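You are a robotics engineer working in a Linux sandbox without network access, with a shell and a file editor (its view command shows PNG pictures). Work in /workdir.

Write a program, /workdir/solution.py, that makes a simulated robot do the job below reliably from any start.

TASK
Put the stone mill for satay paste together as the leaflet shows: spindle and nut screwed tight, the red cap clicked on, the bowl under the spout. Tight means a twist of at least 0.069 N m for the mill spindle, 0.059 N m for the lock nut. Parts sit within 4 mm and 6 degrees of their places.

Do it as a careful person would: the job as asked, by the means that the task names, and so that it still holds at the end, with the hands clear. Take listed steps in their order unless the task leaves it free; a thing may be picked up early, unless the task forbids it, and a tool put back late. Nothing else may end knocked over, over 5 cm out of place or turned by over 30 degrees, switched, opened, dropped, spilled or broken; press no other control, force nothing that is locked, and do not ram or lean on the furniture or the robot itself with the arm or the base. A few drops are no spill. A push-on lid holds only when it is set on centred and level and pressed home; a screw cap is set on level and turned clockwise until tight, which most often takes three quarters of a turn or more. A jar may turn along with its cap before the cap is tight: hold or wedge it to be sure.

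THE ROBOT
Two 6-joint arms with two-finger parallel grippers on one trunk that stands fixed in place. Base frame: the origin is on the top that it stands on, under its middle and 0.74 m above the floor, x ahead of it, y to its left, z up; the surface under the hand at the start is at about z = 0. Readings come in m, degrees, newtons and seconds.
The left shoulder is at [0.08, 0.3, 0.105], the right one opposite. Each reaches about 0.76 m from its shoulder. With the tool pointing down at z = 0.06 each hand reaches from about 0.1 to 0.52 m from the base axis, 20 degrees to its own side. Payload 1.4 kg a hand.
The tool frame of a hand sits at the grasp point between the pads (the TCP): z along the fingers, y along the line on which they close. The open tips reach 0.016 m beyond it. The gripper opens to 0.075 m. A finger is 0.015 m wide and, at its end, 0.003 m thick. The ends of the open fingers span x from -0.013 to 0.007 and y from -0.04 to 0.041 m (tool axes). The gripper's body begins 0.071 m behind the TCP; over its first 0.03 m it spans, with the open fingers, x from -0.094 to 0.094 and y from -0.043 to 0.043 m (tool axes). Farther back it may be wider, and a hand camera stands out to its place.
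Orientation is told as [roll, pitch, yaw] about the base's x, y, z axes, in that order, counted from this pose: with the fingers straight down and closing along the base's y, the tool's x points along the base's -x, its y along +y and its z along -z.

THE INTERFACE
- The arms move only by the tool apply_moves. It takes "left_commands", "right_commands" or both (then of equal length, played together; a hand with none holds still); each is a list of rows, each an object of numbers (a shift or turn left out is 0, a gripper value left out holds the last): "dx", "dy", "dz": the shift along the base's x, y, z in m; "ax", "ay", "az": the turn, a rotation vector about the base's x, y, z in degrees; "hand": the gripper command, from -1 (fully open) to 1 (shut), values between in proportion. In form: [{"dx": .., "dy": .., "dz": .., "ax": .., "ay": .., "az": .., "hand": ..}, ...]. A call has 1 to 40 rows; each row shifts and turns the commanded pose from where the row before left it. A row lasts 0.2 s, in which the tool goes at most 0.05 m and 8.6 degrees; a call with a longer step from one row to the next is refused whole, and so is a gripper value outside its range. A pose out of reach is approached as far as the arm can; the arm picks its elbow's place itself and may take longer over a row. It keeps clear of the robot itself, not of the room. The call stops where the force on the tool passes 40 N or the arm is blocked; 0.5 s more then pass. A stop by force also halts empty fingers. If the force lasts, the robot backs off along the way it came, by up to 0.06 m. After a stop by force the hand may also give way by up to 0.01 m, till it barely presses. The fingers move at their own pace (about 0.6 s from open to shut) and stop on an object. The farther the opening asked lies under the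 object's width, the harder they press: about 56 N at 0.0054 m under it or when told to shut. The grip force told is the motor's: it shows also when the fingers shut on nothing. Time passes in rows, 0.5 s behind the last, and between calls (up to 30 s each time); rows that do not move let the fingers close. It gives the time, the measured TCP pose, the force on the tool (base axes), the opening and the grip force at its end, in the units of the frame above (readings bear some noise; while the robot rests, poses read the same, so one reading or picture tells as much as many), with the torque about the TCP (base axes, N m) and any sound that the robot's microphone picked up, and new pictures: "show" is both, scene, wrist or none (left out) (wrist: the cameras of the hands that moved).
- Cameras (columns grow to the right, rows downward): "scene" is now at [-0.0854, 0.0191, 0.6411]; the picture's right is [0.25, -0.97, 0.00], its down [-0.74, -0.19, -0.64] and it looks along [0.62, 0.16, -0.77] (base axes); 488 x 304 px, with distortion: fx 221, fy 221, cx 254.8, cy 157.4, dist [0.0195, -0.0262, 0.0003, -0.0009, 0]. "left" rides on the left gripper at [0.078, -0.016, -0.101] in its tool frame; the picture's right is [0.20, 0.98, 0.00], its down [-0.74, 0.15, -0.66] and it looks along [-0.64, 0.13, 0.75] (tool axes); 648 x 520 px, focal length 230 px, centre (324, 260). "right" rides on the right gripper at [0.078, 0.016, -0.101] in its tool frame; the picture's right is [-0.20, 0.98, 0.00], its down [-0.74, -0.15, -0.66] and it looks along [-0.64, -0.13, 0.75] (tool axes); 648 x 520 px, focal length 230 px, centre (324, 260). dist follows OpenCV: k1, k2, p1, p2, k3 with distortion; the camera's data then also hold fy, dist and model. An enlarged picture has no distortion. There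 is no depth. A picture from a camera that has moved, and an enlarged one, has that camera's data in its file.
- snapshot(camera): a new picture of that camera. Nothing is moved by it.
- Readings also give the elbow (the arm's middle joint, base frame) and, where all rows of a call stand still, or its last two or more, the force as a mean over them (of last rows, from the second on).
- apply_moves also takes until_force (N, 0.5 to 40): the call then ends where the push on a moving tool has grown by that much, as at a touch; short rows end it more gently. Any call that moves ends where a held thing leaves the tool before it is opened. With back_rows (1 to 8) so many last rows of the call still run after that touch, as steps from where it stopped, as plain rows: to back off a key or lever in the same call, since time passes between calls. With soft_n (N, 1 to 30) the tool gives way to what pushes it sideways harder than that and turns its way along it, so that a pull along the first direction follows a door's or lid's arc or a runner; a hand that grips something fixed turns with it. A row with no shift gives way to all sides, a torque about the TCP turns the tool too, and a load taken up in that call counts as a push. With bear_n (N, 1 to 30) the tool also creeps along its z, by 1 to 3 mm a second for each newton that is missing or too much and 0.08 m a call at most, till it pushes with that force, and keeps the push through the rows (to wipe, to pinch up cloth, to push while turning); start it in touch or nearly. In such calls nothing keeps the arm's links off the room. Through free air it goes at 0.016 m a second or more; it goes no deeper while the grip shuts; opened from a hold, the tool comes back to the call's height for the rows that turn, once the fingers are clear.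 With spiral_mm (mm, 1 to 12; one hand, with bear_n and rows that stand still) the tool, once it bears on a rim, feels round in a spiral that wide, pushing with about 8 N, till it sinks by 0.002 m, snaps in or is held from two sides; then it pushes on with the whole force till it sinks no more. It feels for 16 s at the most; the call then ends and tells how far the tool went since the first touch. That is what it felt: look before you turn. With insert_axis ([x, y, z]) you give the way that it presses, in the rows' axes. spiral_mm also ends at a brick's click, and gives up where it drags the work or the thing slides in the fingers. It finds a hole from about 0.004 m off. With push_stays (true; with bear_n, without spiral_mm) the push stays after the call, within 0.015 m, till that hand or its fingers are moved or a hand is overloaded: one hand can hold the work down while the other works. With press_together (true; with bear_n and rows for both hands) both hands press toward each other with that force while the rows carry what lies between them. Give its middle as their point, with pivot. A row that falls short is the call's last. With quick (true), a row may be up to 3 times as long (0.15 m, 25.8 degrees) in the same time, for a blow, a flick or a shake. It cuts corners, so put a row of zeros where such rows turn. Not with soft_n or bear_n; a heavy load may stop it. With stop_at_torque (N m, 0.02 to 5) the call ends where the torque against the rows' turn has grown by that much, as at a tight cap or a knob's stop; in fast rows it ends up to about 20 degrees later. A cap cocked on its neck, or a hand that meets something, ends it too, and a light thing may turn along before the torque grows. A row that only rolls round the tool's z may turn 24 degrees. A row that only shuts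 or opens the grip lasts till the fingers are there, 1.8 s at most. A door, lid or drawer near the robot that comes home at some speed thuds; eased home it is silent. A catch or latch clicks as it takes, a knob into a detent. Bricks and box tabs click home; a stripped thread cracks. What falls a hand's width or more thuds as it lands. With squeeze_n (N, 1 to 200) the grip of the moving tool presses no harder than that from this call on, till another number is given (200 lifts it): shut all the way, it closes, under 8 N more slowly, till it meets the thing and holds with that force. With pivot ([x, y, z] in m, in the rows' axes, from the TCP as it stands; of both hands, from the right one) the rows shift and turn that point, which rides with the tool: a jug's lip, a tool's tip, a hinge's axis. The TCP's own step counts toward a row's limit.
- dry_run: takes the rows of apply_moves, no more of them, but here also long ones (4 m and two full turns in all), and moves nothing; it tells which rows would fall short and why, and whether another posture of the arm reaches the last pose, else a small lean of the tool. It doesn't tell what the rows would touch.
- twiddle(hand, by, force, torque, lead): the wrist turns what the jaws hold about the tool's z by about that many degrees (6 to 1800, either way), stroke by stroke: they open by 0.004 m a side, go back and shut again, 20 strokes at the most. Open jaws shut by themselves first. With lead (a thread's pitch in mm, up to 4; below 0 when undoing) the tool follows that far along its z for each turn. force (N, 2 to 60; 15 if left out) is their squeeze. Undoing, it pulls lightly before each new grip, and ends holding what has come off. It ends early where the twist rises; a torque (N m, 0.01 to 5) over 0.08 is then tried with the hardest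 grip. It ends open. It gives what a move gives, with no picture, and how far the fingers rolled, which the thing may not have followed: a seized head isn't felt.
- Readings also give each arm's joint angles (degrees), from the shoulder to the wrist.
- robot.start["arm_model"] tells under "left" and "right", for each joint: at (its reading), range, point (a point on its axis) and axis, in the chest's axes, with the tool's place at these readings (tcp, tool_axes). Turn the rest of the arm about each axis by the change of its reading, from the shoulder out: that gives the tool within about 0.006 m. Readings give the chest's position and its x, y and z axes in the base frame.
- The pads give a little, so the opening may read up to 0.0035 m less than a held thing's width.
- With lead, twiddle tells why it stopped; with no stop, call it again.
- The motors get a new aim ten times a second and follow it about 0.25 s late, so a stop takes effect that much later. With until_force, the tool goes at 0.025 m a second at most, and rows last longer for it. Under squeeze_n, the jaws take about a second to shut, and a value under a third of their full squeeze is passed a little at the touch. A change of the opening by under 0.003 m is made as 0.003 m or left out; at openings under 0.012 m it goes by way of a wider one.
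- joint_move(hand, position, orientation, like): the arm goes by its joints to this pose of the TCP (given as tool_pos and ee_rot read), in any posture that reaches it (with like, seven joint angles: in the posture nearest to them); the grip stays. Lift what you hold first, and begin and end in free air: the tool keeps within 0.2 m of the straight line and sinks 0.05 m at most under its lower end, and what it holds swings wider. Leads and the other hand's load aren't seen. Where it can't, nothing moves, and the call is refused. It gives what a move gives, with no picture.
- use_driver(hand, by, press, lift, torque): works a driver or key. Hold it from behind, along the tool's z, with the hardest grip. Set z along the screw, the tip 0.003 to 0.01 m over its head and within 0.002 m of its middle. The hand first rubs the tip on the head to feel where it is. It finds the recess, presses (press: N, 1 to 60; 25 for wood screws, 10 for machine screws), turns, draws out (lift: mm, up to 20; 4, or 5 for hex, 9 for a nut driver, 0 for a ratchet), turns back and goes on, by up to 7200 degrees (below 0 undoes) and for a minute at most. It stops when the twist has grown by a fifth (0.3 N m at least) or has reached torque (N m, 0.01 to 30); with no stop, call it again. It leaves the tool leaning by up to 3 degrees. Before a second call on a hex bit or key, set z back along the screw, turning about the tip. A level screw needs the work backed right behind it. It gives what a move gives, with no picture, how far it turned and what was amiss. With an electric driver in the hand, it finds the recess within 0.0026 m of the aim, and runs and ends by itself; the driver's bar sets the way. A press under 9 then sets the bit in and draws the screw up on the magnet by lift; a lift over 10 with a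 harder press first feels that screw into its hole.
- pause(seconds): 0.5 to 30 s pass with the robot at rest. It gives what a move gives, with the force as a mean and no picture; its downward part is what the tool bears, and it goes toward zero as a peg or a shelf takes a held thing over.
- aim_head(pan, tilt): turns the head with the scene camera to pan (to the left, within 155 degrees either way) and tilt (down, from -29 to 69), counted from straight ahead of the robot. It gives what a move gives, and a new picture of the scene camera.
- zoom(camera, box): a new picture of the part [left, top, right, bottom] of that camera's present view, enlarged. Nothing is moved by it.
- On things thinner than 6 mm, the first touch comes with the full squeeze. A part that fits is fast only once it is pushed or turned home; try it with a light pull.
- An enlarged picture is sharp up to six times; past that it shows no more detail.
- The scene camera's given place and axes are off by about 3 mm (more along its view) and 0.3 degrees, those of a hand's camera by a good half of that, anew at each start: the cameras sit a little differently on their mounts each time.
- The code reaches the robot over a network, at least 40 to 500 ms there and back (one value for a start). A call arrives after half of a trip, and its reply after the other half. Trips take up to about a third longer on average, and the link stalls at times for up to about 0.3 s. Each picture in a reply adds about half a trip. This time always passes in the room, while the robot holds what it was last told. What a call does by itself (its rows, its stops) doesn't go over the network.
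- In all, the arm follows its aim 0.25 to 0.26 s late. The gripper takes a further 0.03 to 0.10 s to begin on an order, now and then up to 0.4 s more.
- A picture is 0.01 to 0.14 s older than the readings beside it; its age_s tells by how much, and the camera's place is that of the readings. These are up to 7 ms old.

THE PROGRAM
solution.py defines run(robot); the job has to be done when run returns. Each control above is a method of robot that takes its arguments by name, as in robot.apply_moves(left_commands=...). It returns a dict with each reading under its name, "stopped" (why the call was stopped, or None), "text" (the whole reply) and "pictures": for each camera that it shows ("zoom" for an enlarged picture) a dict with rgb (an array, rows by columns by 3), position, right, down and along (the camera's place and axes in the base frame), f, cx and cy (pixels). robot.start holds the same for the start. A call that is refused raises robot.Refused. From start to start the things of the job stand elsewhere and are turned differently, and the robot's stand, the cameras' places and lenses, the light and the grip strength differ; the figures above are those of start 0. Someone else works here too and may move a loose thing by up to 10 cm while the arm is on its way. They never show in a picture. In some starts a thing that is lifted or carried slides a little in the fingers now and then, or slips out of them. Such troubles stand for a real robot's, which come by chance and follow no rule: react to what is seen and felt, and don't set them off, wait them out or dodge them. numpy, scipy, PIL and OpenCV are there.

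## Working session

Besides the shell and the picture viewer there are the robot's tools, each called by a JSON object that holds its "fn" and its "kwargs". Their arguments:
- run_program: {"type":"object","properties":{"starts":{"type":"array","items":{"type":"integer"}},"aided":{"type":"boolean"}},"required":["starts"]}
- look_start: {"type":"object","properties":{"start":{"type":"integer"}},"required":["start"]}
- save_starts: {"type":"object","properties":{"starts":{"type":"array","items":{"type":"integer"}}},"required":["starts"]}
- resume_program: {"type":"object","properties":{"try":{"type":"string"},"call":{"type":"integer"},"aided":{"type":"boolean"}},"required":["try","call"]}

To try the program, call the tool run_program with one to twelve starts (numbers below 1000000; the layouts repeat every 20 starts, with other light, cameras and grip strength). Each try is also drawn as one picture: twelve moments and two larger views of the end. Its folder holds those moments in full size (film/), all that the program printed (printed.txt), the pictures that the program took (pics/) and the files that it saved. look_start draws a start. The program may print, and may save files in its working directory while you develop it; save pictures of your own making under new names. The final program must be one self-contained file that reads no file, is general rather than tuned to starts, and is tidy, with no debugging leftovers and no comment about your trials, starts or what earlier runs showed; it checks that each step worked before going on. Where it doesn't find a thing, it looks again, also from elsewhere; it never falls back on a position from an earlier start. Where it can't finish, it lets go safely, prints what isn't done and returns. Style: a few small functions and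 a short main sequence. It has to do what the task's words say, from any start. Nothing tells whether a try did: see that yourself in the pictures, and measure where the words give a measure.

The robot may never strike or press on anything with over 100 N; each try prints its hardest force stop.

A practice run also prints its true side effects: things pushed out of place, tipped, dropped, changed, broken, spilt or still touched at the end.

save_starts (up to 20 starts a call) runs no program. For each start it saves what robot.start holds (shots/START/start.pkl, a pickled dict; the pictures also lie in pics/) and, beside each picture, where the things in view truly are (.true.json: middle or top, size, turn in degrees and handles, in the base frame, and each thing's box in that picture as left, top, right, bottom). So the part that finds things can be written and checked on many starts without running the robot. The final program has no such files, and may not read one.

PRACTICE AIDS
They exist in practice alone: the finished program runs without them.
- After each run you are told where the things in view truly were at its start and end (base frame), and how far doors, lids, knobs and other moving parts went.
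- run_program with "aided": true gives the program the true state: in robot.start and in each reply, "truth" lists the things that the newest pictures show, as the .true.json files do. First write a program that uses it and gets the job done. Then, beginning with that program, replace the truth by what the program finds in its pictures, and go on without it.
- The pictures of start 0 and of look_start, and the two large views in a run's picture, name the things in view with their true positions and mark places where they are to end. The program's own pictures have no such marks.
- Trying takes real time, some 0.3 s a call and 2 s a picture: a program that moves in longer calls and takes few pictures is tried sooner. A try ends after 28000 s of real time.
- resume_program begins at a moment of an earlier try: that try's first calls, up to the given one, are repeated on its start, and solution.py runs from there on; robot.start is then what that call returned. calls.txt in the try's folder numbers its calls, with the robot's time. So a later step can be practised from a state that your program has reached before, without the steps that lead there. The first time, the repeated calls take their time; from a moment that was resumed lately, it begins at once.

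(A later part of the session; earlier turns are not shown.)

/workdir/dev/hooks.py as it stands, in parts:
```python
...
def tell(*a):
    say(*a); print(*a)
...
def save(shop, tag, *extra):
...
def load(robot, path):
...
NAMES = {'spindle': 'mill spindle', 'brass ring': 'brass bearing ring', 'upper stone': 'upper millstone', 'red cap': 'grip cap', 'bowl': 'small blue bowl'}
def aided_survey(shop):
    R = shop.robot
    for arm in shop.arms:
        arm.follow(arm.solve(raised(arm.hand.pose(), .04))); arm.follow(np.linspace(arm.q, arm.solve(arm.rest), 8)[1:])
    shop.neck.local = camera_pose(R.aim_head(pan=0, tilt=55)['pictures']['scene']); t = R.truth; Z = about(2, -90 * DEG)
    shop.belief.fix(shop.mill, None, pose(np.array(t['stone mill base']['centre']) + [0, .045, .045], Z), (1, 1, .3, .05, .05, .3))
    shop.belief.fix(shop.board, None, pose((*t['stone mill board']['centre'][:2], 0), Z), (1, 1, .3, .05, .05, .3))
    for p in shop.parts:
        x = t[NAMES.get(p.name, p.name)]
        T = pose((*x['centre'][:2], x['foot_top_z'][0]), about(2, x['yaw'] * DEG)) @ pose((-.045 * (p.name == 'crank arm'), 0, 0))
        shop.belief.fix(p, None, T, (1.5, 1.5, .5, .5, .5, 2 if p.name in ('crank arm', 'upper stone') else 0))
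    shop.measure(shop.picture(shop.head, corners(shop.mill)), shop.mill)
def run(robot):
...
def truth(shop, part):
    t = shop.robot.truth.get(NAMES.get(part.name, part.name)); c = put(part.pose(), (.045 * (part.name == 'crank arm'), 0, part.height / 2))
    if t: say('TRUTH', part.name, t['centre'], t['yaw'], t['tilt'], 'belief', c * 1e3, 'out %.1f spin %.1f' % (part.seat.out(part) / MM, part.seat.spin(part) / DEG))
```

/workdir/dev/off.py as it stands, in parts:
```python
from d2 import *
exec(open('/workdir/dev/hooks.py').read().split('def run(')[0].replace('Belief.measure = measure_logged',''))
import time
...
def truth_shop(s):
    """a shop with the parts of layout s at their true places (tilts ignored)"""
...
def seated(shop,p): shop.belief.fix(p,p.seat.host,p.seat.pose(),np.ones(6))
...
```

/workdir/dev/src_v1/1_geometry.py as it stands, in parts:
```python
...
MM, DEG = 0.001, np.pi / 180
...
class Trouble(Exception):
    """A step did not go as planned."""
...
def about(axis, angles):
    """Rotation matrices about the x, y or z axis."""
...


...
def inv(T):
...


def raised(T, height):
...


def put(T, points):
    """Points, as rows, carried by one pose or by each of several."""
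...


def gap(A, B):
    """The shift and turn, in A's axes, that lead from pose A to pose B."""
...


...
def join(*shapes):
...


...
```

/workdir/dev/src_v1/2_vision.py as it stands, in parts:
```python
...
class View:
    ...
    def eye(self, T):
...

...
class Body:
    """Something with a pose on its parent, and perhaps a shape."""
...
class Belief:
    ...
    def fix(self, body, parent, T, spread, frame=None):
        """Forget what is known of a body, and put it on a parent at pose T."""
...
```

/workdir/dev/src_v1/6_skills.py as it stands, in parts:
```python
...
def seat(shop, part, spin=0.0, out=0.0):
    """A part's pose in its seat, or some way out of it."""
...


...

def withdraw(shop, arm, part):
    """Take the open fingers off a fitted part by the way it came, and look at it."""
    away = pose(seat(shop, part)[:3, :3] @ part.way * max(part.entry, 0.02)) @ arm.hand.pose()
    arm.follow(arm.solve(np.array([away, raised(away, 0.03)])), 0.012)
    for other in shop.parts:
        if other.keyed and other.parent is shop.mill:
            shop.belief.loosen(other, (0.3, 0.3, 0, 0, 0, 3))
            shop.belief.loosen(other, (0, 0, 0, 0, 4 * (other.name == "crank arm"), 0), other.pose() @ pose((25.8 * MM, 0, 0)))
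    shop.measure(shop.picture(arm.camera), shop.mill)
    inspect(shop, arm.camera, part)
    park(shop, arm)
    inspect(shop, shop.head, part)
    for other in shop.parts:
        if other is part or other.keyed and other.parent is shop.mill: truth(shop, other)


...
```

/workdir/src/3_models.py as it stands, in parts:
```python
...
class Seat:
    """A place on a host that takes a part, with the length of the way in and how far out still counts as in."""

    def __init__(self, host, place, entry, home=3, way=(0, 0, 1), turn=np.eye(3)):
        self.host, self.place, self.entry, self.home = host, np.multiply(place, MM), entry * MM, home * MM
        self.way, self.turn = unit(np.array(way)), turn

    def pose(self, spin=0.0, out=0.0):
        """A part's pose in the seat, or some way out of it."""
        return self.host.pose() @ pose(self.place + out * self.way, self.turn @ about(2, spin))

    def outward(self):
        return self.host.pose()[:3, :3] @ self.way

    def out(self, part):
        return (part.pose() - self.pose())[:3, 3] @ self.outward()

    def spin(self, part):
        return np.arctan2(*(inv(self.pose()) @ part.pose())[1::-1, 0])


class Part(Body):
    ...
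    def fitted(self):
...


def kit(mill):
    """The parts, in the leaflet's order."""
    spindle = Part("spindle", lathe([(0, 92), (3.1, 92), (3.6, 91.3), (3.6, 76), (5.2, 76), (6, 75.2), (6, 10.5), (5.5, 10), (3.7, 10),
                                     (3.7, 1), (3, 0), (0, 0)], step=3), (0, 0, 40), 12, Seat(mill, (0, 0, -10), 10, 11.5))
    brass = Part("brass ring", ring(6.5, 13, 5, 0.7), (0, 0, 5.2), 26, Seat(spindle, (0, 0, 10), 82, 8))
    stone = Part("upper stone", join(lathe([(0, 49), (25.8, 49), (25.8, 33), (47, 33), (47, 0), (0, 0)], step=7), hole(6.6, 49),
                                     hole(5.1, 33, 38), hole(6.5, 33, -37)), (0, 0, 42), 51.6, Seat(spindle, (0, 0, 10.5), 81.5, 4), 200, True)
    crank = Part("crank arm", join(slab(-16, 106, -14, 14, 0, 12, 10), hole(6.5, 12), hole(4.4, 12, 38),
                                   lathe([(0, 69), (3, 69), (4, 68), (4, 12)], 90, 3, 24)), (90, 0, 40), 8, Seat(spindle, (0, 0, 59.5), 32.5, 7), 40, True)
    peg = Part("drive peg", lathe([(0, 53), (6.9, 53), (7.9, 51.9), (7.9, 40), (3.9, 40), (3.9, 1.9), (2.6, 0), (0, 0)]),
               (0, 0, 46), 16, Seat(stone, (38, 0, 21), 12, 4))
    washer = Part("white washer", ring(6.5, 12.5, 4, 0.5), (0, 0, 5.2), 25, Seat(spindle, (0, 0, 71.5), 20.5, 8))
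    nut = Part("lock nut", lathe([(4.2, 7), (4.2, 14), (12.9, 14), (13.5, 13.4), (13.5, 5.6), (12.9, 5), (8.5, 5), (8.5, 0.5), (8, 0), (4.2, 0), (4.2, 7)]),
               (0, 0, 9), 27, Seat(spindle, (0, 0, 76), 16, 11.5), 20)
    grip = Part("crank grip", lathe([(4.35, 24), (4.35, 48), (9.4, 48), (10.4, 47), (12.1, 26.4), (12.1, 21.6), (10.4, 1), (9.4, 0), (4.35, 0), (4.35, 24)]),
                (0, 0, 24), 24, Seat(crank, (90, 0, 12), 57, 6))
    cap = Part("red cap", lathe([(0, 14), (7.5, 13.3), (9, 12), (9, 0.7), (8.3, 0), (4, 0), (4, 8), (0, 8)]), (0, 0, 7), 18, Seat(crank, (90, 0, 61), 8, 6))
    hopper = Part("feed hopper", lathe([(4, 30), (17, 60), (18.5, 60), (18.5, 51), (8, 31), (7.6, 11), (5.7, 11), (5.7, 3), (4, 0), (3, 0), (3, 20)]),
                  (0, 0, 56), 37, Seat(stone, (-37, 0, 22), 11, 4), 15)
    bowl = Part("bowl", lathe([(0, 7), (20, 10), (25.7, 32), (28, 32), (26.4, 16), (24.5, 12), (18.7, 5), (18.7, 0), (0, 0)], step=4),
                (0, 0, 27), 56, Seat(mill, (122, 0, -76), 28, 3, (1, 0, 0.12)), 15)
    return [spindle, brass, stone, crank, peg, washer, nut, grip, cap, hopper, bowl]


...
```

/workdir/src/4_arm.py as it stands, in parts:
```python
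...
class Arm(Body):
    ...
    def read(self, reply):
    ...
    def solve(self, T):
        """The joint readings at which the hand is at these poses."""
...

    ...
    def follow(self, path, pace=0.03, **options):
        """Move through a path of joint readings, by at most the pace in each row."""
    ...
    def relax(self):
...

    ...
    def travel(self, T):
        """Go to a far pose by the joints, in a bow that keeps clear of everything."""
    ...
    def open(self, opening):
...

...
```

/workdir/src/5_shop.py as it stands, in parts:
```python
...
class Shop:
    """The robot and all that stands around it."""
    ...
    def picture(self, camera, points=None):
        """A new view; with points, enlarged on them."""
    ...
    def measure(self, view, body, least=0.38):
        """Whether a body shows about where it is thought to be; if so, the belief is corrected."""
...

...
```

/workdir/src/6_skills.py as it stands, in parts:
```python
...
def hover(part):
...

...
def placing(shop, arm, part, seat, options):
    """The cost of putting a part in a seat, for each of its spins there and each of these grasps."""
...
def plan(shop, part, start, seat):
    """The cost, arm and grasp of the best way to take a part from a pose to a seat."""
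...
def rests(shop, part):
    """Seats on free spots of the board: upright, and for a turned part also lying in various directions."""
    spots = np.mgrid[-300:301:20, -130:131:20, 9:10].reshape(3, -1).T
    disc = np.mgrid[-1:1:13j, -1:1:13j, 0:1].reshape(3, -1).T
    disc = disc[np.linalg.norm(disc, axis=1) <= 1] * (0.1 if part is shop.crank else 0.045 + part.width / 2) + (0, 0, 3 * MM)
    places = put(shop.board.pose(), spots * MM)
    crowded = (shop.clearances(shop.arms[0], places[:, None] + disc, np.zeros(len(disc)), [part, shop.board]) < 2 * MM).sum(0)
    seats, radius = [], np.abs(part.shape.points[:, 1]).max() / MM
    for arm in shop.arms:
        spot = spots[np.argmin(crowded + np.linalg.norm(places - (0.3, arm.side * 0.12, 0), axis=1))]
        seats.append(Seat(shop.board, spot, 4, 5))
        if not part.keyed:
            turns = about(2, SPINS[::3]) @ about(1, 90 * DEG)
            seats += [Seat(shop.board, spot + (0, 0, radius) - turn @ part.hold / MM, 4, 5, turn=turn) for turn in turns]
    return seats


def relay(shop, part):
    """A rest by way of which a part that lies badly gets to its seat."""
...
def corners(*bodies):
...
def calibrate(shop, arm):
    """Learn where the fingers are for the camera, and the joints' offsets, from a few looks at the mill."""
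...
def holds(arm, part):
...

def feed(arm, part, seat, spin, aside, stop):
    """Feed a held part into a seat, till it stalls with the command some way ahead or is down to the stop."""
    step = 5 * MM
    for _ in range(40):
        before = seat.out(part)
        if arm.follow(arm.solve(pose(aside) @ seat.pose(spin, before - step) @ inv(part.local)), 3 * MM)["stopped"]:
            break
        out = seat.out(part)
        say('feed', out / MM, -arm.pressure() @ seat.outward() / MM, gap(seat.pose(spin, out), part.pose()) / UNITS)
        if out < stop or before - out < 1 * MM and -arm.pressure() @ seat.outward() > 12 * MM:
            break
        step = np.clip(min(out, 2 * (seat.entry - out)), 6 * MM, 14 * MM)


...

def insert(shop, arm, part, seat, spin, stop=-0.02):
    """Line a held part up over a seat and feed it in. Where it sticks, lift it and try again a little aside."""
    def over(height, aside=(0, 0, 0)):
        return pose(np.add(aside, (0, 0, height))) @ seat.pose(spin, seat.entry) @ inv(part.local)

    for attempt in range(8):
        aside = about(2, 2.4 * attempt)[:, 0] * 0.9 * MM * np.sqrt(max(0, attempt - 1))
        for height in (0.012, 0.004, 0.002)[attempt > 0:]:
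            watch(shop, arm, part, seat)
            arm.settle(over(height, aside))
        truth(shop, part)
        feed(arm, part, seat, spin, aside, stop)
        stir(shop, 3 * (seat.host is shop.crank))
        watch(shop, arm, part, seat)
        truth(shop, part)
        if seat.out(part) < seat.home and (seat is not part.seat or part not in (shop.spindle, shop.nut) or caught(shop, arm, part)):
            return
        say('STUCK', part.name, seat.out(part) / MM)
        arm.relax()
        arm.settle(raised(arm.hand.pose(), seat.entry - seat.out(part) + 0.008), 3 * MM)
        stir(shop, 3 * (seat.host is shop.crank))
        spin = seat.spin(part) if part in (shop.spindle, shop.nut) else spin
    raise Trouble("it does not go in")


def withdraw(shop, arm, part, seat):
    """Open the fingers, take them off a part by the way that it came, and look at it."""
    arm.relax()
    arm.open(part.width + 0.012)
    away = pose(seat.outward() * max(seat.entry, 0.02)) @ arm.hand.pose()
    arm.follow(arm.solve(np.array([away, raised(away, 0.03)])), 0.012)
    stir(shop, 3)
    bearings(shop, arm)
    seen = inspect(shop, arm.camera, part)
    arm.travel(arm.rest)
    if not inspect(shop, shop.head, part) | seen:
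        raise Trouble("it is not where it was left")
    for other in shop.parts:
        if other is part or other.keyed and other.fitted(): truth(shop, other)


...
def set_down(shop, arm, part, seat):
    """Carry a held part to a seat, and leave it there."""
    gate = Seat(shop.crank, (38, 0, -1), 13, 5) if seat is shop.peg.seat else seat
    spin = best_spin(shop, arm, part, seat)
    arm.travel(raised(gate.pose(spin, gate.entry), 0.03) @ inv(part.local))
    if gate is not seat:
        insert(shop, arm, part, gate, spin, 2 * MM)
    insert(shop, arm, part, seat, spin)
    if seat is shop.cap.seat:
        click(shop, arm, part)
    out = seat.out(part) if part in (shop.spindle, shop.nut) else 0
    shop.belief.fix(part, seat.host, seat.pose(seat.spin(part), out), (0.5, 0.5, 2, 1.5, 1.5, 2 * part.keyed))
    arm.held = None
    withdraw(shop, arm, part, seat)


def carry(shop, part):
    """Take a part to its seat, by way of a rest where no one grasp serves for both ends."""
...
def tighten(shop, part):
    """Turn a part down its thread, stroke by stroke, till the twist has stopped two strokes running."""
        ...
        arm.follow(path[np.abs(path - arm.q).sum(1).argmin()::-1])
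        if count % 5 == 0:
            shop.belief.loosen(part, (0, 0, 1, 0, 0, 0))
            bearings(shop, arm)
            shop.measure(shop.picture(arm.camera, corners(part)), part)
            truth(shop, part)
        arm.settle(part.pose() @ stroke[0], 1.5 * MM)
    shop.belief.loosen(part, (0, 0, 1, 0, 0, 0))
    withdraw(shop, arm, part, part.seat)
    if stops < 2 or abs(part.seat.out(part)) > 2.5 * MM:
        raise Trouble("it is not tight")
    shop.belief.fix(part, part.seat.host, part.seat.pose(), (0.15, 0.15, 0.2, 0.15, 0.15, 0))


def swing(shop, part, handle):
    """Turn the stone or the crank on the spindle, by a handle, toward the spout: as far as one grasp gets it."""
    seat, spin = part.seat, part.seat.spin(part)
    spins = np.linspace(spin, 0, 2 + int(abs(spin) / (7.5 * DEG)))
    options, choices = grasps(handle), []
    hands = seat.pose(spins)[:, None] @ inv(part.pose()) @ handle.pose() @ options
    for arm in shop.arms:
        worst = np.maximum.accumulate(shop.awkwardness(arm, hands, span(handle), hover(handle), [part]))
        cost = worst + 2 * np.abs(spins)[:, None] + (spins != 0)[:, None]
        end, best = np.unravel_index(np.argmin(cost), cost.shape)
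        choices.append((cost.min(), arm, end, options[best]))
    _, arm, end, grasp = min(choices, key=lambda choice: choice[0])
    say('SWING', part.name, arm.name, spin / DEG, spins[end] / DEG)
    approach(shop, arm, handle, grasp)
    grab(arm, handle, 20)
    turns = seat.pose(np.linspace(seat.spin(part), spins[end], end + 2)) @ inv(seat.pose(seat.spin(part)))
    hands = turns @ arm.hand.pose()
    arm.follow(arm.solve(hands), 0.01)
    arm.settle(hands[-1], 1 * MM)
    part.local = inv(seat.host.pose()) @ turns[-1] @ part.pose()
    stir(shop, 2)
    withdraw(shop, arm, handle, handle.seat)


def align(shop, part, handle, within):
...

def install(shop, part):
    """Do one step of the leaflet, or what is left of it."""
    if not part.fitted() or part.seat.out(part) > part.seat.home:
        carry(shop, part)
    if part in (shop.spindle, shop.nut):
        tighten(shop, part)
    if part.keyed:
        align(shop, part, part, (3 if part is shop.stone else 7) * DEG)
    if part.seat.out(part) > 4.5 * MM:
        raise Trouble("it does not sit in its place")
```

```bash
cd /workdir && python3 - <<'E'
s=open('src/3_models.py').read()
s=s.replace('''    """A place on a host that takes a part, with the length of the way in and how far out still counts as in."""

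    def __init__(self, host, place, entry, home=3, way=(0, 0, 1), turn=np.eye(3)):
        self.host, self.place, self.entry, self.home = host, np.multiply(place, MM), entry * MM, home * MM
''','''    """A place on a host that takes a part. Counted outward from it: where the way in begins, how far a part must get, and where it stops."""

    def __init__(self, host, place, entry, home, stop=-20, way=(0, 0, 1), turn=np.eye(3)):
        self.host, self.place, self.entry, self.home, self.stop = host, np.multiply(place, MM), entry * MM, home * MM, stop * MM
''')
s=s.replace("28, 3, (1, 0, 0.12))","28, 3, 0.7, (1, 0, 0.12))")
open('src/3_models.py','w').write(s)
s=open('src/6_skills.py').read()
s=s.replace("[part, shop.board]) < 2 * MM","[part]) < 2 * MM")
s=s.replace("def feed(arm, part, seat, spin, aside, stop):","def feed(arm, part, seat, spin, aside):")
s=s.replace("if out < stop or before","if out < seat.stop or before")
s=s.replace("        step = np.clip(min(out, 2 * (seat.entry - out)), 6 * MM, 14 * MM)","        step = min(np.clip(min(out, 2 * (seat.entry - out)), 6 * MM, 14 * MM), out - seat.stop + 1.5 * MM)")
s=s.replace("def insert(shop, arm, part, seat, spin, stop=-0.02):","def insert(shop, arm, part, seat, spin):")
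s=s.replace("feed(arm, part, seat, spin, aside, stop)","feed(arm, part, seat, spin, aside)")
s=s.replace("(38, 0, -1), 13, 5)","(38, 0, -1), 13, 6, 2)").replace("insert(shop, arm, part, gate, spin, 2 * MM)","insert(shop, arm, part, gate, spin)")
s=s.replace('''def withdraw(shop, arm, part, seat):
    """Open the fingers, take them off a part by the way that it came, and look at it."""
    arm.relax()
    arm.open(part.width + 0.012)
    away = pose(seat.outward() * max(seat.entry, 0.02)) @ arm.hand.pose()
    arm.follow(arm.solve(np.array([away, raised(away, 0.03)])), 0.012)
''','''def lift_off(arm, part):
    """Open the fingers and lift them off a part."""
    arm.relax()
    arm.open(part.width + 0.012)
    arm.held = None
    arm.follow(arm.solve(raised(arm.hand.pose(), np.linspace(0, hover(part), 4)[1:])), 0.012)


def withdraw(shop, arm, part):
    """Let go of a part, and see that it has stayed where it was put."""
    lift_off(arm, part)
''')
s=s.replace("    arm.held = None\n    withdraw(shop, arm, part, seat)","    withdraw(shop, arm, part)").replace("withdraw(shop, arm, part, part.seat)","withdraw(shop, arm, part)").replace("withdraw(shop, arm, handle, handle.seat)","withdraw(shop, arm, handle)")
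a=s.index("def install(")
s=s[:a]
open('src/6_skills.py','w').write(s)
E
cat > src/8_main.py <<'E'
# ---------------------------------------------------------------- the job

def install(shop, part):
    """Do one step of the leaflet, or what is left of it."""
    screwed = part in (shop.spindle, shop.nut)
    if not part.fitted() or part.seat.out(part) > (part.seat.home if screwed else 4.5 * MM):
        carry(shop, part)
    if screwed:
        tighten(shop, part)
    if part.keyed:
        align(shop, part, part, (3 if part is shop.stone else 7) * DEG)
    if part is shop.cap:
        align(shop, shop.crank, shop.grip, 1.5 * DEG)
    if part.seat.out(part) > 4.5 * MM:
        raise Trouble("it does not sit in its place")


def clear_hands(shop, part):
    """Put down what a hand still holds, and bring both hands to rest."""
    for arm in shop.arms:
        if arm.held and holds(arm, part):
            arm.relax()
            arm.follow(arm.solve(raised(arm.hand.pose(), 0.05)), 0.012)
            rest = min(rests(shop, part), key=lambda seat: placing(shop, arm, part, seat, inv(part.local)[None]).min())
            set_down(shop, arm, part, rest)
        if arm.held:
            shop.belief.fix(part, None, part.pose(), (3, 3, 3, 3, 3, 3))
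        if np.linalg.norm(gap(arm.hand.pose(), arm.rest)[:3]) > 0.05:
            lift_off(arm, part)
            arm.travel(arm.rest)


def persist(shop, part, tries=8):
    """Install a part; after any trouble, clear the hands, see where things are and go on from there."""
    for attempt in range(tries):
        try:
            if attempt:
                clear_hands(shop, part)
                review(shop, part)
            install(shop, part)
            return True
        except (Trouble, shop.robot.Refused) as trouble:
            tell(f"{part.name}: {trouble}")
    return False


E
cat >> dev/hooks.py <<'E'
def aided_pose(shop, p):
    x = shop.robot.truth[NAMES.get(p.name, p.name)]
    return pose((*x['centre'][:2], x['centre'][2] - p.height / 2), about(2, x['yaw'] * DEG)) @ pose((-.045 * (p.name == 'crank arm'), 0, 0)), x['tilt']
def aided_review(shop, part):
    shop.picture(shop.head); T, tilt = aided_pose(shop, part); tell('REVIEW', part.name, T[:3, 3] * 1e3, tilt, 'belief', part.pose()[:3, 3] * 1e3)
    if tilt > 20: raise RuntimeError('tilted')
    if np.linalg.norm((T - part.seat.pose())[:2, 3]) < .008:
        shop.belief.fix(part, part.seat.host, part.seat.pose(part.seat.spin(Body0(T)), (T - part.seat.pose())[2, 3]), (.5, .5, 2, 1, 1, 3 * part.keyed))
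    else: shop.belief.fix(part, None, T, (1.5, 1.5, 1, tilt / 2 + 1, tilt / 2 + 1, 2 * part.keyed))
    shop.measure(shop.picture(shop.head, corners(part)), part)
def Body0(T):
    b = Body(); b.local = T; return b
E
python3 - <<'E'
s=open('/workdir/dev/hooks.py').read()
s=s.replace("""        x = t[NAMES.get(p.name, p.name)]
        T = pose((*x['centre'][:2], x['foot_top_z'][0]), about(2, x['yaw'] * DEG)) @ pose((-.045 * (p.name == 'crank arm'), 0, 0))
        shop.belief.fix(p, None, T, (1.5, 1.5, .5, .5, .5, 2 if p.name in ('crank arm', 'upper stone') else 0))
""","""        T, tilt = aided_pose(shop, p)
        shop.belief.fix(p, None, T, (1.5, 1.5, 1, .5 + tilt / 1.5, .5 + tilt / 1.5, 2 * p.keyed))
        if tilt > 2:
            for _ in range(2): shop.measure(shop.picture(shop.head, corners(p)), p)
""")
open('/workdir/dev/hooks.py','w').write(s)
E
cat > dev/t6.py <<'E'
review = aided_review
def trial(robot):
    shop = Shop(robot); aided_survey(shop)
    for arm in shop.arms: calibrate(shop, arm)
    for i, part in enumerate(shop.parts):
        save(shop, 'p%d' % i)
        if not persist(shop, part, 4): return tell('GAVE UP', part.name)
    tell('DONE', robot.clock, robot.n)
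E
cat > dev/t4.py <<'E'
review = aided_review
def trial(robot):
    shop, = load(robot, '/workdir/runs/RUN/state_pFROM.pkl')
    for i, part in enumerate(shop.parts):
        if i < FROM: continue
        save(shop, 'p%d' % i)
        if not persist(shop, part, 4): return tell('GAVE UP', part.name)
    tell('DONE', robot.clock, robot.n)
E
cat > dev/f3.py <<'E'
from off import *
for s in (12,1,3,5,7,9):
    shop,t=truth_shop(s); t0=time.time(); out=[]
    for p in shop.parts:
        if p not in shop.belief.cells: out.append(p.name[:5]+' ??'); seated(shop,p); continue
        c,arm,g=plan(shop,p,p.pose(),p.seat); out.append('%s %s %.1f %.0f'%(p.name[:5],arm and arm.name[0],c,np.arccos(-g[2,2])/DEG if arm else 0)); seated(shop,p)
    print(s,'%.0fs'%(time.time()-t0),' | '.join(out))
shop,t=truth_shop(12); p=shop.peg; t0=time.time()
for q in shop.parts[:4]: seated(shop,q)
for yaw in (0,90,180,270):
    shop.belief.fix(p,None,pose((.3,.1,.017),about(2,yaw*DEG)@about(1,90*DEG)),np.ones(6)); print(yaw,plan(shop,p,p.pose(),p.seat)[0])
r=relay(shop,p); print(r.place,r.turn[:,2],time.time()-t0)
E
./build.sh dev/t6.py && python3 dev/f3.py
```

```text
1177 solution.py
12 2s spind l 0.0 23 | brass l 2.2 45 | upper l 2.6 52 | crank l 0.6 52 | drive l 1.4 60 | white l 1.2 38 | lock  r 0.9 45 | crank r 0.0 52 | red c r 1.7 45 | feed  l 0.1 45 | bowl r 0.1 52
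1 1s spind l 0.0 23 | brass l 2.2 45 | upper l 0.8 60 | crank l 2.4 52 | drive l 1.4 60 | white r 1.3 52 | lock  l 1.1 30 | crank l 0.1 52 | red c r 1.7 45 | feed  l 0.1 38 | bowl r 0.2 52
3 2s spind l 0.0 23 | brass l 2.2 45 | upper l 1.9 45 | crank l 0.7 52 | drive l 1.5 30 | white l 1.2 38 | lock  r 0.9 45 | crank l 0.0 52 | red c l 1.7 45 | feed  l 0.1 52 | bowl r 0.1 52
5 2s spind l 0.0 45 | brass r 2.0 45 | upper r 0.7 60 | crank l 1.4 52 | drive l 1.4 60 | white l 1.1 38 | lock  l 1.0 30 | crank r 0.1 37 | red c l 1.7 45 | feed  l 0.1 45 | bowl r 0.2 53
7 2s spind l 0.0 23 | brass l 2.2 45 | upper l 0.8 52 | crank l 0.2 60 | drive l 1.4 60 | white r 1.3 52 | lock  l 1.1 30 | crank l 0.1 45 | red c r 1.7 45 | feed  l 0.1 38 | bowl r 0.1 53
9 2s spind l 0.0 23 | brass l 2.2 45 | upper r 0.8 60 | crank r 0.3 38 | drive l 1.5 52 | white l 1.1 38 | lock  r 0.9 45 | crank r 0.1 38 | red c r 1.9 30 | feed  l 0.0 52 | bowl r 0.2 52
0 inf
90 6.0704420296205
180 2.781824691986148
270 4.996632487415345
[ 0.16 -0.11  0.01] [0. 0. 1.] 3.236980676651001
```

{"fn": "run_program", "kwargs": {"starts": [12,1,3,5,7,9,10,11,14,16], "aided": true}}

```text
start 12: the program ran to its end; ended at 643 s after 465 calls; force stops 3, the hardest at 43 N; side effects: mill bearing is still touched; picture: runs/018_start12/film.png
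truly, at the start (base frame, m): brass bearing ring middle [0.274, 0.235, 0.019], turned -90.0 degrees; upper millstone middle [0.407, 0.292, 0.034], turned 86.0 degrees; crank arm middle [0.317, -0.204, 0.044], turned 137.0 degrees; drive peg middle [0.463, 0.191, 0.036], turned -110.0 degrees; white washer middle [0.274, 0.17, 0.018], turned -90.0 degrees; crank grip middle [0.538, -0.23, 0.033], turned -24.0 degrees; feed hopper middle [0.431, 0.478, 0.03], turned -41.0 degrees; small blue bowl middle [0.516, -0.161, 0.025], turned 113.0 degrees; lock nut middle [0.145, 0.149, 0.007], turned 54.0 degrees; grip cap middle [0.217, 0.034, 0.016], turned -125.0 degrees; stone mill base middle [0.414, 0.03, 0.054], turned -90.0 degrees; stone mill board middle [0.374, 0.035, 0.014], turned -90.0 degrees; stone mill leaflet middle [0.669, 0.035, 0.133], turned -90.0 degrees
truly, at the end (base frame, m): brass bearing ring middle [0.287, 0.07, 0.084], turned 150.0 degrees; upper millstone middle [0.41, 0.292, 0.034], turned 86.0 degrees; crank arm middle [0.32, -0.203, 0.044], turned 137.0 degrees; drive peg middle [0.466, 0.191, 0.036], turned -110.0 degrees; white washer middle [0.277, 0.17, 0.018], turned -90.0 degrees; crank grip middle [0.542, -0.23, 0.033], turned -24.0 degrees; feed hopper middle [0.431, 0.478, 0.03], turned -41.0 degrees; small blue bowl middle [0.519, -0.161, 0.025], turned 113.0 degrees; mill spindle middle [0.418, 0.076, 0.135], turned -124.0 degrees; lock nut middle [0.145, 0.149, 0.007], turned 54.0 degrees; grip cap middle [0.222, 0.032, 0.016], turned -126.0 degrees; stone mill board middle [0.377, 0.035, 0.014], turned -90.0 degrees; stone mill base middle [0.418, 0.031, 0.054], turned -90.0 degrees; stone mill leaflet middle [0.669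, 0.035, 0.133], turned -90.0 degrees
brass ring: it lies badly in the fingers
brass ring: it does not go in
brass ring: it lies badly in the fingers
brass ring: it lies badly in the fingers
GAVE UP brass ring

start 1: the program ran to its end; ended at 44 s after 22 calls; force stops 1, the hardest at 40 N; side effects: mill base is still touched; picture: runs/018_start1/film.png
truly, at the start (base frame, m): brass bearing ring middle [0.274, 0.285, 0.019], turned -90.0 degrees; upper millstone middle [0.381, 0.414, 0.034], turned -92.0 degrees; crank arm middle [0.166, -0.191, 0.039], turned -120.0 degrees; drive peg middle [0.427, 0.324, 0.036], turned 121.0 degrees; white washer middle [0.274, 0.22, 0.018], turned -90.0 degrees; crank grip middle [0.451, -0.197, 0.033], turned 45.0 degrees; feed hopper middle [0.557, 0.392, 0.03], turned 77.0 degrees; small blue bowl middle [0.377, -0.258, 0.025], turned -117.0 degrees; mill spindle middle [0.474, 0.445, 0.055], turned -90.0 degrees; lock nut middle [0.225, 0.257, 0.016], turned -172.0 degrees; grip cap middle [0.153, 0.032, 0.007], turned 38.0 degrees; stone mill base middle [0.414, 0.08, 0.054], turned -90.0 degrees; stone mill board middle [0.374, 0.085, 0.014], turned -90.0 degrees; stone mill leaflet middle [0.664, 0.09, 0.133], turned -89.0 degrees
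truly, at the end (base frame, m): brass bearing ring middle [0.274, 0.285, 0.019], turned -90.0 degrees; upper millstone middle [0.381, 0.414, 0.034], turned -92.0 degrees; crank arm middle [0.166, -0.191, 0.039], turned -120.0 degrees; drive peg middle [0.427, 0.324, 0.036], turned 121.0 degrees; white washer middle [0.274, 0.22, 0.018], turned -90.0 degrees; feed hopper middle [0.557, 0.392, 0.03], turned 77.0 degrees; small blue bowl middle [0.377, -0.258, 0.025], turned -117.0 degrees; mill spindle middle [0.474, 0.445, 0.055], turned -90.0 degrees; lock nut middle [0.225, 0.257, 0.016], turned -172.0 degrees; grip cap middle [0.153, 0.032, 0.007], turned 38.0 degrees; stone mill base middle [0.414, 0.08, 0.054], turned -90.0 degrees; stone mill board middle [0.374, 0.085, 0.014], turned -90.0 degrees; stone mill leaflet middle [0.664, 0.09, 0.133], turned -89.0 degrees
Traceback (most recent call last):
  File "solution.py", line 1153, in run
    try: trial(robot)
         ~~~~~^^^^^^^
  File "solution.py", line 1173, in trial
    for arm in shop.arms: calibrate(shop, arm)
                          ~~~~~~~~~^^^^^^^^^^^
  File "solution.py", line 742, in calibrate
    arm.travel(pose(middle + (-back * np.cos(heading), -back * np.sin(heading), height), aim(heading, lean * DEG)))
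    ~~~~~~~~~~^^^^^^^^^^^^^^^^^^^^^^^^^^^^^^^^^^^^^^^^^^^^^^^^^^^^^^^^^^^^^^^^^^^^^^^^^^^^^^^^^^^^^^^^^^^^^^^^^^^^^
  File "solution.py", line 577, in travel
    raise Trouble("the arm was stopped on its way")
<run_path>.Trouble: the arm was stopped on its way

start 3: the program ran to its end; ended at 1474 s after 913 calls; force stops 0; side effects: mill cap is still touched; picture: runs/018_start3/film.png
truly, at the start (base frame, m): brass bearing ring middle [0.274, 0.235, 0.019], turned -90.0 degrees; upper millstone middle [0.352, 0.442, 0.034], turned -169.0 degrees; crank arm middle [0.193, -0.226, 0.042], turned 119.0 degrees; drive peg middle [0.53, 0.153, 0.036], turned -141.0 degrees; white washer middle [0.274, 0.17, 0.018], turned -90.0 degrees; crank grip middle [0.35, -0.139, 0.033], turned -45.0 degrees; feed hopper middle [0.405, 0.2, 0.039], turned -90.0 degrees; small blue bowl middle [0.446, -0.256, 0.025], turned 141.0 degrees; lock nut middle [0.139, 0.161, 0.007], turned 37.0 degrees; grip cap middle [0.276, -0.093, 0.016], turned 156.0 degrees; stone mill base middle [0.414, 0.03, 0.054], turned -90.0 degrees; stone mill board middle [0.374, 0.035, 0.014], turned -90.0 degrees; stone mill leaflet middle [0.659, 0.046, 0.133], turned -91.0 degrees
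truly, at the end (base frame, m): upper millstone middle [0.414, 0.076, 0.124], turned -105.0 degrees; crank arm middle [0.373, 0.098, 0.182], turned 152.0 degrees; drive peg middle [0.405, 0.041, 0.145], turned 151.0 degrees; white washer middle [0.413, 0.076, 0.163], turned 157.0 degrees; crank grip middle [0.334, 0.119, 0.182], turned -72.0 degrees; feed hopper middle [0.405, 0.2, 0.039], turned -91.0 degrees; mill spindle middle [0.413, 0.076, 0.135], turned -130.0 degrees; lock nut middle [0.413, 0.076, 0.172], turned -15.0 degrees; grip cap middle [0.333, 0.12, 0.214], turned 152.0 degrees; stone mill base middle [0.413, 0.031, 0.054], turned -90.0 degrees; stone mill board middle [0.374, 0.035, 0.014], turned -90.0 degrees; stone mill leaflet middle [0.659, 0.046, 0.133], turned -91.0 degrees
red cap: it does not click
red cap: the arm was stopped on its way
red cap: the arm was stopped on its way
red cap: the arm was stopped on its way
GAVE UP red cap

start 5: the program ran to its end; ended at 345 s after 186 calls; force stops 1, the hardest at 40 N; side effects: mill spindle is still touched; picture: runs/018_start5/film.png
truly, at the start (base frame, m): brass bearing ring middle [0.274, 0.185, 0.019], turned -90.0 degrees; upper millstone middle [0.399, 0.256, 0.034], turned -64.0 degrees; crank arm middle [0.17, -0.192, 0.039], turned 119.0 degrees; drive peg middle [0.506, 0.338, 0.036], turned -88.0 degrees; white washer middle [0.274, 0.12, 0.018], turned -90.0 degrees; crank grip middle [0.491, -0.372, 0.033], turned 180.0 degrees; small blue bowl middle [0.361, -0.386, 0.025], turned -112.0 degrees; mill spindle middle [0.474, 0.345, 0.055], turned -90.0 degrees; lock nut middle [0.227, 0.187, 0.016], turned 63.0 degrees; grip cap middle [0.235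, -0.076, 0.016], turned 38.0 degrees; stone mill base middle [0.414, -0.02, 0.054], turned -90.0 degrees; stone mill board middle [0.374, -0.015, 0.014], turned -90.0 degrees; stone mill leaflet middle [0.669, -0.015, 0.133], turned -90.0 degrees
truly, at the end (base frame, m): brass bearing ring middle [0.274, 0.185, 0.019], turned -90.0 degrees; upper millstone middle [0.399, 0.256, 0.034], turned -64.0 degrees; crank arm middle [0.169, -0.191, 0.039], turned 119.0 degrees; drive peg middle [0.506, 0.338, 0.036], turned -88.0 degrees; white washer middle [0.274, 0.12, 0.018], turned -90.0 degrees; crank grip middle [0.491, -0.372, 0.033], turned 180.0 degrees; feed hopper middle [0.528, 0.425, 0.03], turned -146.0 degrees; small blue bowl middle [0.361, -0.386, 0.025], turned -112.0 degrees; mill spindle middle [0.421, 0.014, 0.142], turned -51.0 degrees; lock nut middle [0.227, 0.187, 0.016], turned 63.0 degrees; grip cap middle [0.235, -0.076, 0.016], turned 38.0 degrees; stone mill base middle [0.42, -0.031, 0.054], turned -91.0 degrees; stone mill board middle [0.374, -0.015, 0.014], turned -90.0 degrees; stone mill leaflet middle [0.669, -0.015, 0.133], turned -90.0 degrees
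spindle: the fingers missed it
REVIEW spindle [432.  20.  96.] 0 belief [412.32  24.16  95.4 ]
spindle: it does not lie as it did
REVIEW spindle [432.  20.  96.] 0 belief [430.84  19.55  95.45]
spindle: it does not lie as it did
REVIEW spindle [432.  20.  96.] 0 belief [431.08  19.49  94.85]
spindle: the arm met something
GAVE UP spindle

start 7: the program ran to its end; ended at 45 s after 20 calls; force stops 1, the hardest at 40 N; side effects: mill base is still touched; picture: runs/018_start7/film.png
truly, at the start (base frame, m): brass bearing ring middle [0.274, 0.285, 0.019], turned -90.0 degrees; upper millstone middle [0.409, 0.357, 0.034], turned -6.0 degrees; crank arm middle [0.203, -0.177, 0.044], turned -78.0 degrees; drive peg middle [0.484, 0.491, 0.036], turned -166.0 degrees; white washer middle [0.274, 0.22, 0.018], turned -90.0 degrees; crank grip middle [0.47, -0.105, 0.033], turned 90.0 degrees; feed hopper middle [0.512, 0.28, 0.039], turned -4.0 degrees; small blue bowl middle [0.41, -0.226, 0.025], turned -9.0 degrees; mill spindle middle [0.474, 0.445, 0.055], turned -90.0 degrees; lock nut middle [0.217, 0.214, 0.016], turned -155.0 degrees; grip cap middle [0.154, 0.071, 0.007], turned 11.0 degrees; fire extinguisher middle [-0.199, 0.609, 0.02], turned 0.0 degrees; stone mill base middle [0.414, 0.08, 0.054], turned -90.0 degrees; stone mill board middle [0.374, 0.085, 0.014], turned -90.0 degrees; stone mill leaflet middle [0.664, 0.037, 0.133], turned -90.0 degrees
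truly, at the end (base frame, m): brass bearing ring middle [0.274, 0.285, 0.019], turned -90.0 degrees; upper millstone middle [0.409, 0.357, 0.034], turned -6.0 degrees; crank arm middle [0.203, -0.177, 0.044], turned -78.0 degrees; drive peg middle [0.484, 0.491, 0.036], turned -166.0 degrees; white washer middle [0.274, 0.22, 0.018], turned -90.0 degrees; crank grip middle [0.47, -0.105, 0.033], turned 90.0 degrees; feed hopper middle [0.512, 0.28, 0.039], turned -4.0 degrees; small blue bowl middle [0.41, -0.226, 0.025], turned -9.0 degrees; mill spindle middle [0.474, 0.445, 0.055], turned -90.0 degrees; lock nut middle [0.217, 0.214, 0.016], turned -155.0 degrees; grip cap middle [0.154, 0.071, 0.007], turned 11.0 degrees; stone mill base middle [0.414, 0.08, 0.054], turned -90.0 degrees; stone mill board middle [0.374, 0.085, 0.014], turned -90.0 degrees; stone mill leaflet middle [0.664, 0.037, 0.133], turned -90.0 degrees
Traceback (most recent call last):
  File "solution.py", line 1153, in run
    try: trial(robot)
         ~~~~~^^^^^^^
  File "solution.py", line 1173, in trial
    for arm in shop.arms: calibrate(shop, arm)
                          ~~~~~~~~~^^^^^^^^^^^
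  File "solution.py", line 742, in calibrate
    arm.travel(pose(middle + (-back * np.cos(heading), -back * np.sin(heading), height), aim(heading, lean * DEG)))
    ~~~~~~~~~~^^^^^^^^^^^^^^^^^^^^^^^^^^^^^^^^^^^^^^^^^^^^^^^^^^^^^^^^^^^^^^^^^^^^^^^^^^^^^^^^^^^^^^^^^^^^^^^^^^^^^
  File "solution.py", line 577, in travel
    raise Trouble("the arm was stopped on its way")
<run_path>.Trouble: the arm was stopped on its way

start 9: the program ran to its end; ended at 202 s after 136 calls; force stops 0; side effects: none; picture: runs/018_start9/film.png
truly, at the start (base frame, m): brass bearing ring middle [0.224, 0.135, 0.019], turned -90.0 degrees; upper millstone middle [0.296, 0.274, 0.034], turned -71.0 degrees; crank arm middle [0.16, 0.029, 0.045], turned 40.0 degrees; drive peg middle [0.503, 0.376, 0.027], turned 131.0 degrees; white washer middle [0.225, 0.071, 0.018], turned -90.0 degrees; crank grip middle [0.311, -0.326, 0.033], turned 111.0 degrees; feed hopper middle [0.454, 0.191, 0.039], turned 100.0 degrees; small blue bowl middle [0.451, -0.314, 0.025], turned -16.0 degrees; mill spindle middle [0.424, 0.295, 0.055], turned -90.0 degrees; lock nut middle [0.169, 0.158, 0.016], turned -177.0 degrees; grip cap middle [0.091, -0.104, 0.007], turned -58.0 degrees; stone mill base middle [0.364, -0.07, 0.054], turned -90.0 degrees; stone mill board middle [0.324, -0.065, 0.014], turned -90.0 degrees; stone mill leaflet middle [0.616, -0.108, 0.133], turned -90.0 degrees
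truly, at the end (base frame, m): brass bearing ring middle [0.224, 0.135, 0.019], turned -90.0 degrees; upper millstone middle [0.296, 0.274, 0.034], turned -71.0 degrees; crank arm middle [0.16, 0.029, 0.045], turned 40.0 degrees; drive peg middle [0.503, 0.376, 0.027], turned 131.0 degrees; white washer middle [0.225, 0.071, 0.018], turned -90.0 degrees; crank grip middle [0.311, -0.326, 0.033], turned 111.0 degrees; feed hopper middle [0.454, 0.191, 0.039], turned 100.0 degrees; small blue bowl middle [0.451, -0.314, 0.025], turned -16.0 degrees; mill spindle middle [0.369, -0.018, 0.142], turned 64.0 degrees; lock nut middle [0.169, 0.158, 0.016], turned -177.0 degrees; grip cap middle [0.091, -0.104, 0.007], turned -58.0 degrees; stone mill base middle [0.372, -0.063, 0.054], turned -86.0 degrees; stone mill board middle [0.324, -0.065, 0.014], turned -90.0 degrees; stone mill leaflet middle [0.616, -0.108, 0.133], turned -90.0 degrees
spindle: it does not lie as it did
REVIEW spindle [369. -18.  96.] 0 belief [363.16 -24.61  98.35]
spindle: it does not lie as it did
REVIEW spindle [369. -18.  96.] 0 belief [369.09 -17.69  96.04]
spindle: it does not lie as it did
REVIEW spindle [369. -18.  96.] 0 belief [369.01 -17.72  96.02]
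spindle: it does not lie as it did
GAVE UP spindle

start 10: the program ran to its end; ended at 341 s after 186 calls; force stops 0; side effects: mill spindle is still touched; picture: runs/018_start10/film.png
truly, at the start (base frame, m): brass bearing ring middle [0.274, 0.185, 0.019], turned -90.0 degrees; upper millstone middle [0.305, 0.345, 0.034], turned 22.0 degrees; crank arm middle [0.226, -0.275, 0.044], turned -175.0 degrees; drive peg middle [0.441, 0.284, 0.036], turned -109.0 degrees; white washer middle [0.274, 0.12, 0.018], turned -90.0 degrees; crank grip middle [0.539, -0.238, 0.033], turned 127.0 degrees; small blue bowl middle [0.447, -0.374, 0.025], turned -112.0 degrees; mill spindle middle [0.474, 0.345, 0.055], turned -90.0 degrees; lock nut middle [0.311, -0.212, 0.016], turned 45.0 degrees; grip cap middle [0.236, -0.155, 0.016], turned 130.0 degrees; stone mill base middle [0.414, -0.02, 0.054], turned -90.0 degrees; stone mill board middle [0.374, -0.015, 0.014], turned -90.0 degrees; stone mill leaflet middle [0.669, -0.015, 0.133], turned -90.0 degrees
truly, at the end (base frame, m): brass bearing ring middle [0.273, 0.186, 0.019], turned -90.0 degrees; upper millstone middle [0.304, 0.346, 0.034], turned 22.0 degrees; crank arm middle [0.226, -0.274, 0.044], turned -175.0 degrees; drive peg middle [0.44, 0.285, 0.036], turned -109.0 degrees; white washer middle [0.274, 0.121, 0.018], turned -90.0 degrees; crank grip middle [0.539, -0.237, 0.033], turned 127.0 degrees; feed hopper middle [0.505, 0.402, 0.03], turned -105.0 degrees; small blue bowl middle [0.447, -0.373, 0.025], turned -112.0 degrees; mill spindle middle [0.415, 0.033, 0.142], turned 70.0 degrees; lock nut middle [0.311, -0.211, 0.016], turned 45.0 degrees;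 grip cap middle [0.236, -0.154, 0.016], turned 131.0 degrees; stone mill base middle [0.418, -0.012, 0.054], turned -87.0 degrees; stone mill board middle [0.374, -0.014, 0.014], turned -90.0 degrees; stone mill leaflet middle [0.669, -0.015, 0.133], turned -90.0 degrees
spindle: it does not lie as it did
REVIEW spindle [417.  30.  96.] 0 belief [413.87  25.08  96.55]
spindle: the arm met something
REVIEW spindle [416.  32.  96.] 0 belief [414.5   25.83  95.83]
spindle: it does not lie as it did
REVIEW spindle [416.  32.  96.] 0 belief [413.96  25.97  98.93]
spindle: it does not lie as it did
GAVE UP spindle

start 11: the program ran to its end; ended at 548 s after 301 calls; force stops 0; side effects: none; picture: runs/018_start11/film.png
truly, at the start (base frame, m): brass bearing ring middle [0.274, 0.185, 0.019], turned -90.0 degrees; upper millstone middle [0.332, 0.347, 0.034], turned -65.0 degrees; crank arm middle [0.233, -0.285, 0.048], turned 126.0 degrees; drive peg middle [0.523, 0.337, 0.036], turned 172.0 degrees; white washer middle [0.274, 0.12, 0.018], turned -90.0 degrees; crank grip middle [0.353, -0.263, 0.033], turned -179.0 degrees; feed hopper middle [0.225, 0.253, 0.039], turned 171.0 degrees; small blue bowl middle [0.42, -0.217, 0.025], turned -92.0 degrees; mill spindle middle [0.474, 0.345, 0.055], turned -90.0 degrees; lock nut middle [0.285, 0.018, 0.016], turned 21.0 degrees; grip cap middle [0.27, -0.153, 0.016], turned -35.0 degrees; stone mill base middle [0.414, -0.02, 0.054], turned -90.0 degrees; stone mill board middle [0.374, -0.015, 0.014], turned -90.0 degrees; stone mill leaflet middle [0.662, 0.032, 0.133], turned -91.0 degrees
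truly, at the end (base frame, m): brass bearing ring middle [0.269, -0.077, 0.022], turned 31.0 degrees; upper millstone middle [0.332, 0.347, 0.034], turned -65.0 degrees; crank arm middle [0.233, -0.284, 0.048], turned 126.0 degrees; drive peg middle [0.523, 0.337, 0.036], turned 172.0 degrees; white washer middle [0.274, 0.12, 0.018], turned -90.0 degrees; crank grip middle [0.353, -0.263, 0.033], turned -179.0 degrees; feed hopper middle [0.225, 0.253, 0.039], turned 171.0 degrees; small blue bowl middle [0.42, -0.217, 0.025], turned -92.0 degrees; mill spindle middle [0.414, 0.025, 0.135], turned -127.0 degrees; lock nut middle [0.285, 0.018, 0.016], turned 21.0 degrees; grip cap middle [0.27, -0.153, 0.016], turned -35.0 degrees
brass ring: it lies badly in the fingers
REVIEW brass ring [269.  -77.   19.5] 90 belief [267.45 -80.54  21.72]
Traceback (most recent call last):
  File "solution.py", line 1153, in run
    try: trial(robot)
         ~~~~~^^^^^^^
  File "solution.py", line 1176, in trial
    if not persist(shop, part, 4): return tell('GAVE UP', part.name)
           ~~~~~~~^^^^^^^^^^^^^^^
  File "solution.py", line 1066, in persist
    review(shop, part)
    ~~~~~~^^^^^^^^^^^^
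  File "solution.py", line 1163, in aided_review
    if tilt > 20: raise RuntimeError('tilted')
                  ^^^^^^^^^^^^^^^^^^^^^^^^^^^^
RuntimeError: tilted

start 14: the program ran to its end; ended at 1913 s after 999 calls; force stops 0; side effects: none; picture: runs/018_start14/film.png
truly, at the start (base frame, m): brass bearing ring middle [0.274, 0.135, 0.019], turned -90.0 degrees; upper millstone middle [0.346, 0.342, 0.034], turned 134.0 degrees; crank arm middle [0.261, -0.286, 0.049], turned 11.0 degrees; drive peg middle [0.506, 0.291, 0.036], turned -142.0 degrees; white washer middle [0.274, 0.07, 0.018], turned -90.0 degrees; crank grip middle [0.51, -0.269, 0.033], turned -169.0 degrees; feed hopper middle [0.391, 0.129, 0.039], turned 135.0 degrees; small blue bowl middle [0.386, -0.372, 0.025], turned 17.0 degrees; mill spindle middle [0.474, 0.295, 0.055], turned -90.0 degrees; lock nut middle [0.243, 0.188, 0.016], turned -49.0 degrees; grip cap middle [0.218, -0.138, 0.016], turned 147.0 degrees; stone mill base middle [0.414, -0.07, 0.054], turned -90.0 degrees; stone mill board middle [0.374, -0.065, 0.014], turned -90.0 degrees; stone mill leaflet middle [0.664, -0.004, 0.133], turned -89.0 degrees
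truly, at the end (base frame, m): upper millstone middle [0.35, -0.063, 0.124], turned -118.0 degrees; crank arm middle [0.326, -0.101, 0.182], turned -122.0 degrees; drive peg middle [0.331, -0.094, 0.147], turned 111.0 degrees; crank grip middle [0.302, -0.14, 0.182], turned 176.0 degrees; feed hopper middle [0.391, 0.13, 0.039], turned 135.0 degrees; small blue bowl middle [0.386, -0.371, 0.025], turned 17.0 degrees; lock nut middle [0.35, -0.062, 0.172], turned -74.0 degrees; grip cap middle [0.302, -0.14, 0.214], turned 143.0 degrees; stone mill base middle [0.326, -0.1, 0.054], turned -123.0 degrees; stone mill board middle [0.374, -0.064, 0.014], turned -90.0 degrees; stone mill leaflet middle [0.664, -0.004, 0.133], turned -89.0 degrees
lock nut: it does not lie as it did
REVIEW lock nut [243. 188.   9.] 0 belief [242.67 188.53   9.96]
lock nut: the arm was stopped on its way
REVIEW lock nut [254. 181.   9.] 0 belief [272.46 173.62  76.94]
red cap: it does not click
red cap: it slipped out of the fingers
REVIEW red cap [ 302.   -140.    207.04] 2 belief [ 352.52 -112.62  175.01]
red cap: it does not lie as it did
REVIEW red cap [ 302.   -140.    207.04] 2 belief [ 301.19 -138.97  207.84]
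red cap: it does not lie as it did
GAVE UP red cap

start 16: the program ran to its end; ended at 1732 s after 1188 calls; force stops 0; side effects: none; picture: runs/018_start16/film.png
truly, at the start (base frame, m): brass bearing ring middle [0.274, 0.185, 0.019], turned -90.0 degrees; upper millstone middle [0.31, 0.374, 0.034], turned -178.0 degrees; crank arm middle [0.275, -0.257, 0.051], turned 81.0 degrees; white washer middle [0.274, 0.12, 0.018], turned -90.0 degrees; crank grip middle [0.471, -0.268, 0.033], turned 106.0 degrees; feed hopper middle [0.379, 0.176, 0.039], turned -144.0 degrees; small blue bowl middle [0.388, -0.279, 0.025], turned 81.0 degrees; mill spindle middle [0.474, 0.345, 0.055], turned -90.0 degrees; lock nut middle [0.324, 0.215, 0.016], turned 83.0 degrees; grip cap middle [0.232, -0.154, 0.016], turned -104.0 degrees; stone mill base middle [0.414, -0.02, 0.054], turned -90.0 degrees; stone mill board middle [0.374, -0.015, 0.014], turned -90.0 degrees; stone mill leaflet middle [0.661, -0.069, 0.133], turned -91.0 degrees
truly, at the end (base frame, m): upper millstone middle [0.396, 0.011, 0.124], turned -104.0 degrees; crank arm middle [0.383, -0.033, 0.182], turned -106.0 degrees; drive peg middle [0.386, -0.024, 0.146], turned 135.0 degrees; white washer middle [0.396, 0.011, 0.163], turned 79.0 degrees; crank grip middle [0.372, -0.076, 0.182], turned 131.0 degrees; feed hopper middle [0.379, 0.176, 0.039], turned -144.0 degrees; small blue bowl middle [0.388, -0.279, 0.025], turned 81.0 degrees; lock nut middle [0.396, 0.012, 0.172], turned 107.0 degrees; grip cap middle [0.444, 0.055, 0.088], turned 150.0 degrees
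red cap: it does not click
red cap: it does not go in
red cap: the arm was stopped on its way
REVIEW red cap [444.    55.    81.04] 90 belief [260.8   66.5   67.35]
Traceback (most recent call last):
  File "solution.py", line 1153, in run
    try: trial(robot)
         ~~~~~^^^^^^^
  File "solution.py", line 1176, in trial
    if not persist(shop, part, 4): return tell('GAVE UP', part.name)
           ~~~~~~~^^^^^^^^^^^^^^^
  File "solution.py", line 1066, in persist
    review(shop, part)
    ~~~~~~^^^^^^^^^^^^
  File "solution.py", line 1163, in aided_review
    if tilt > 20: raise RuntimeError('tilted')
                  ^^^^^^^^^^^^^^^^^^^^^^^^^^^^
RuntimeError: tilted
```

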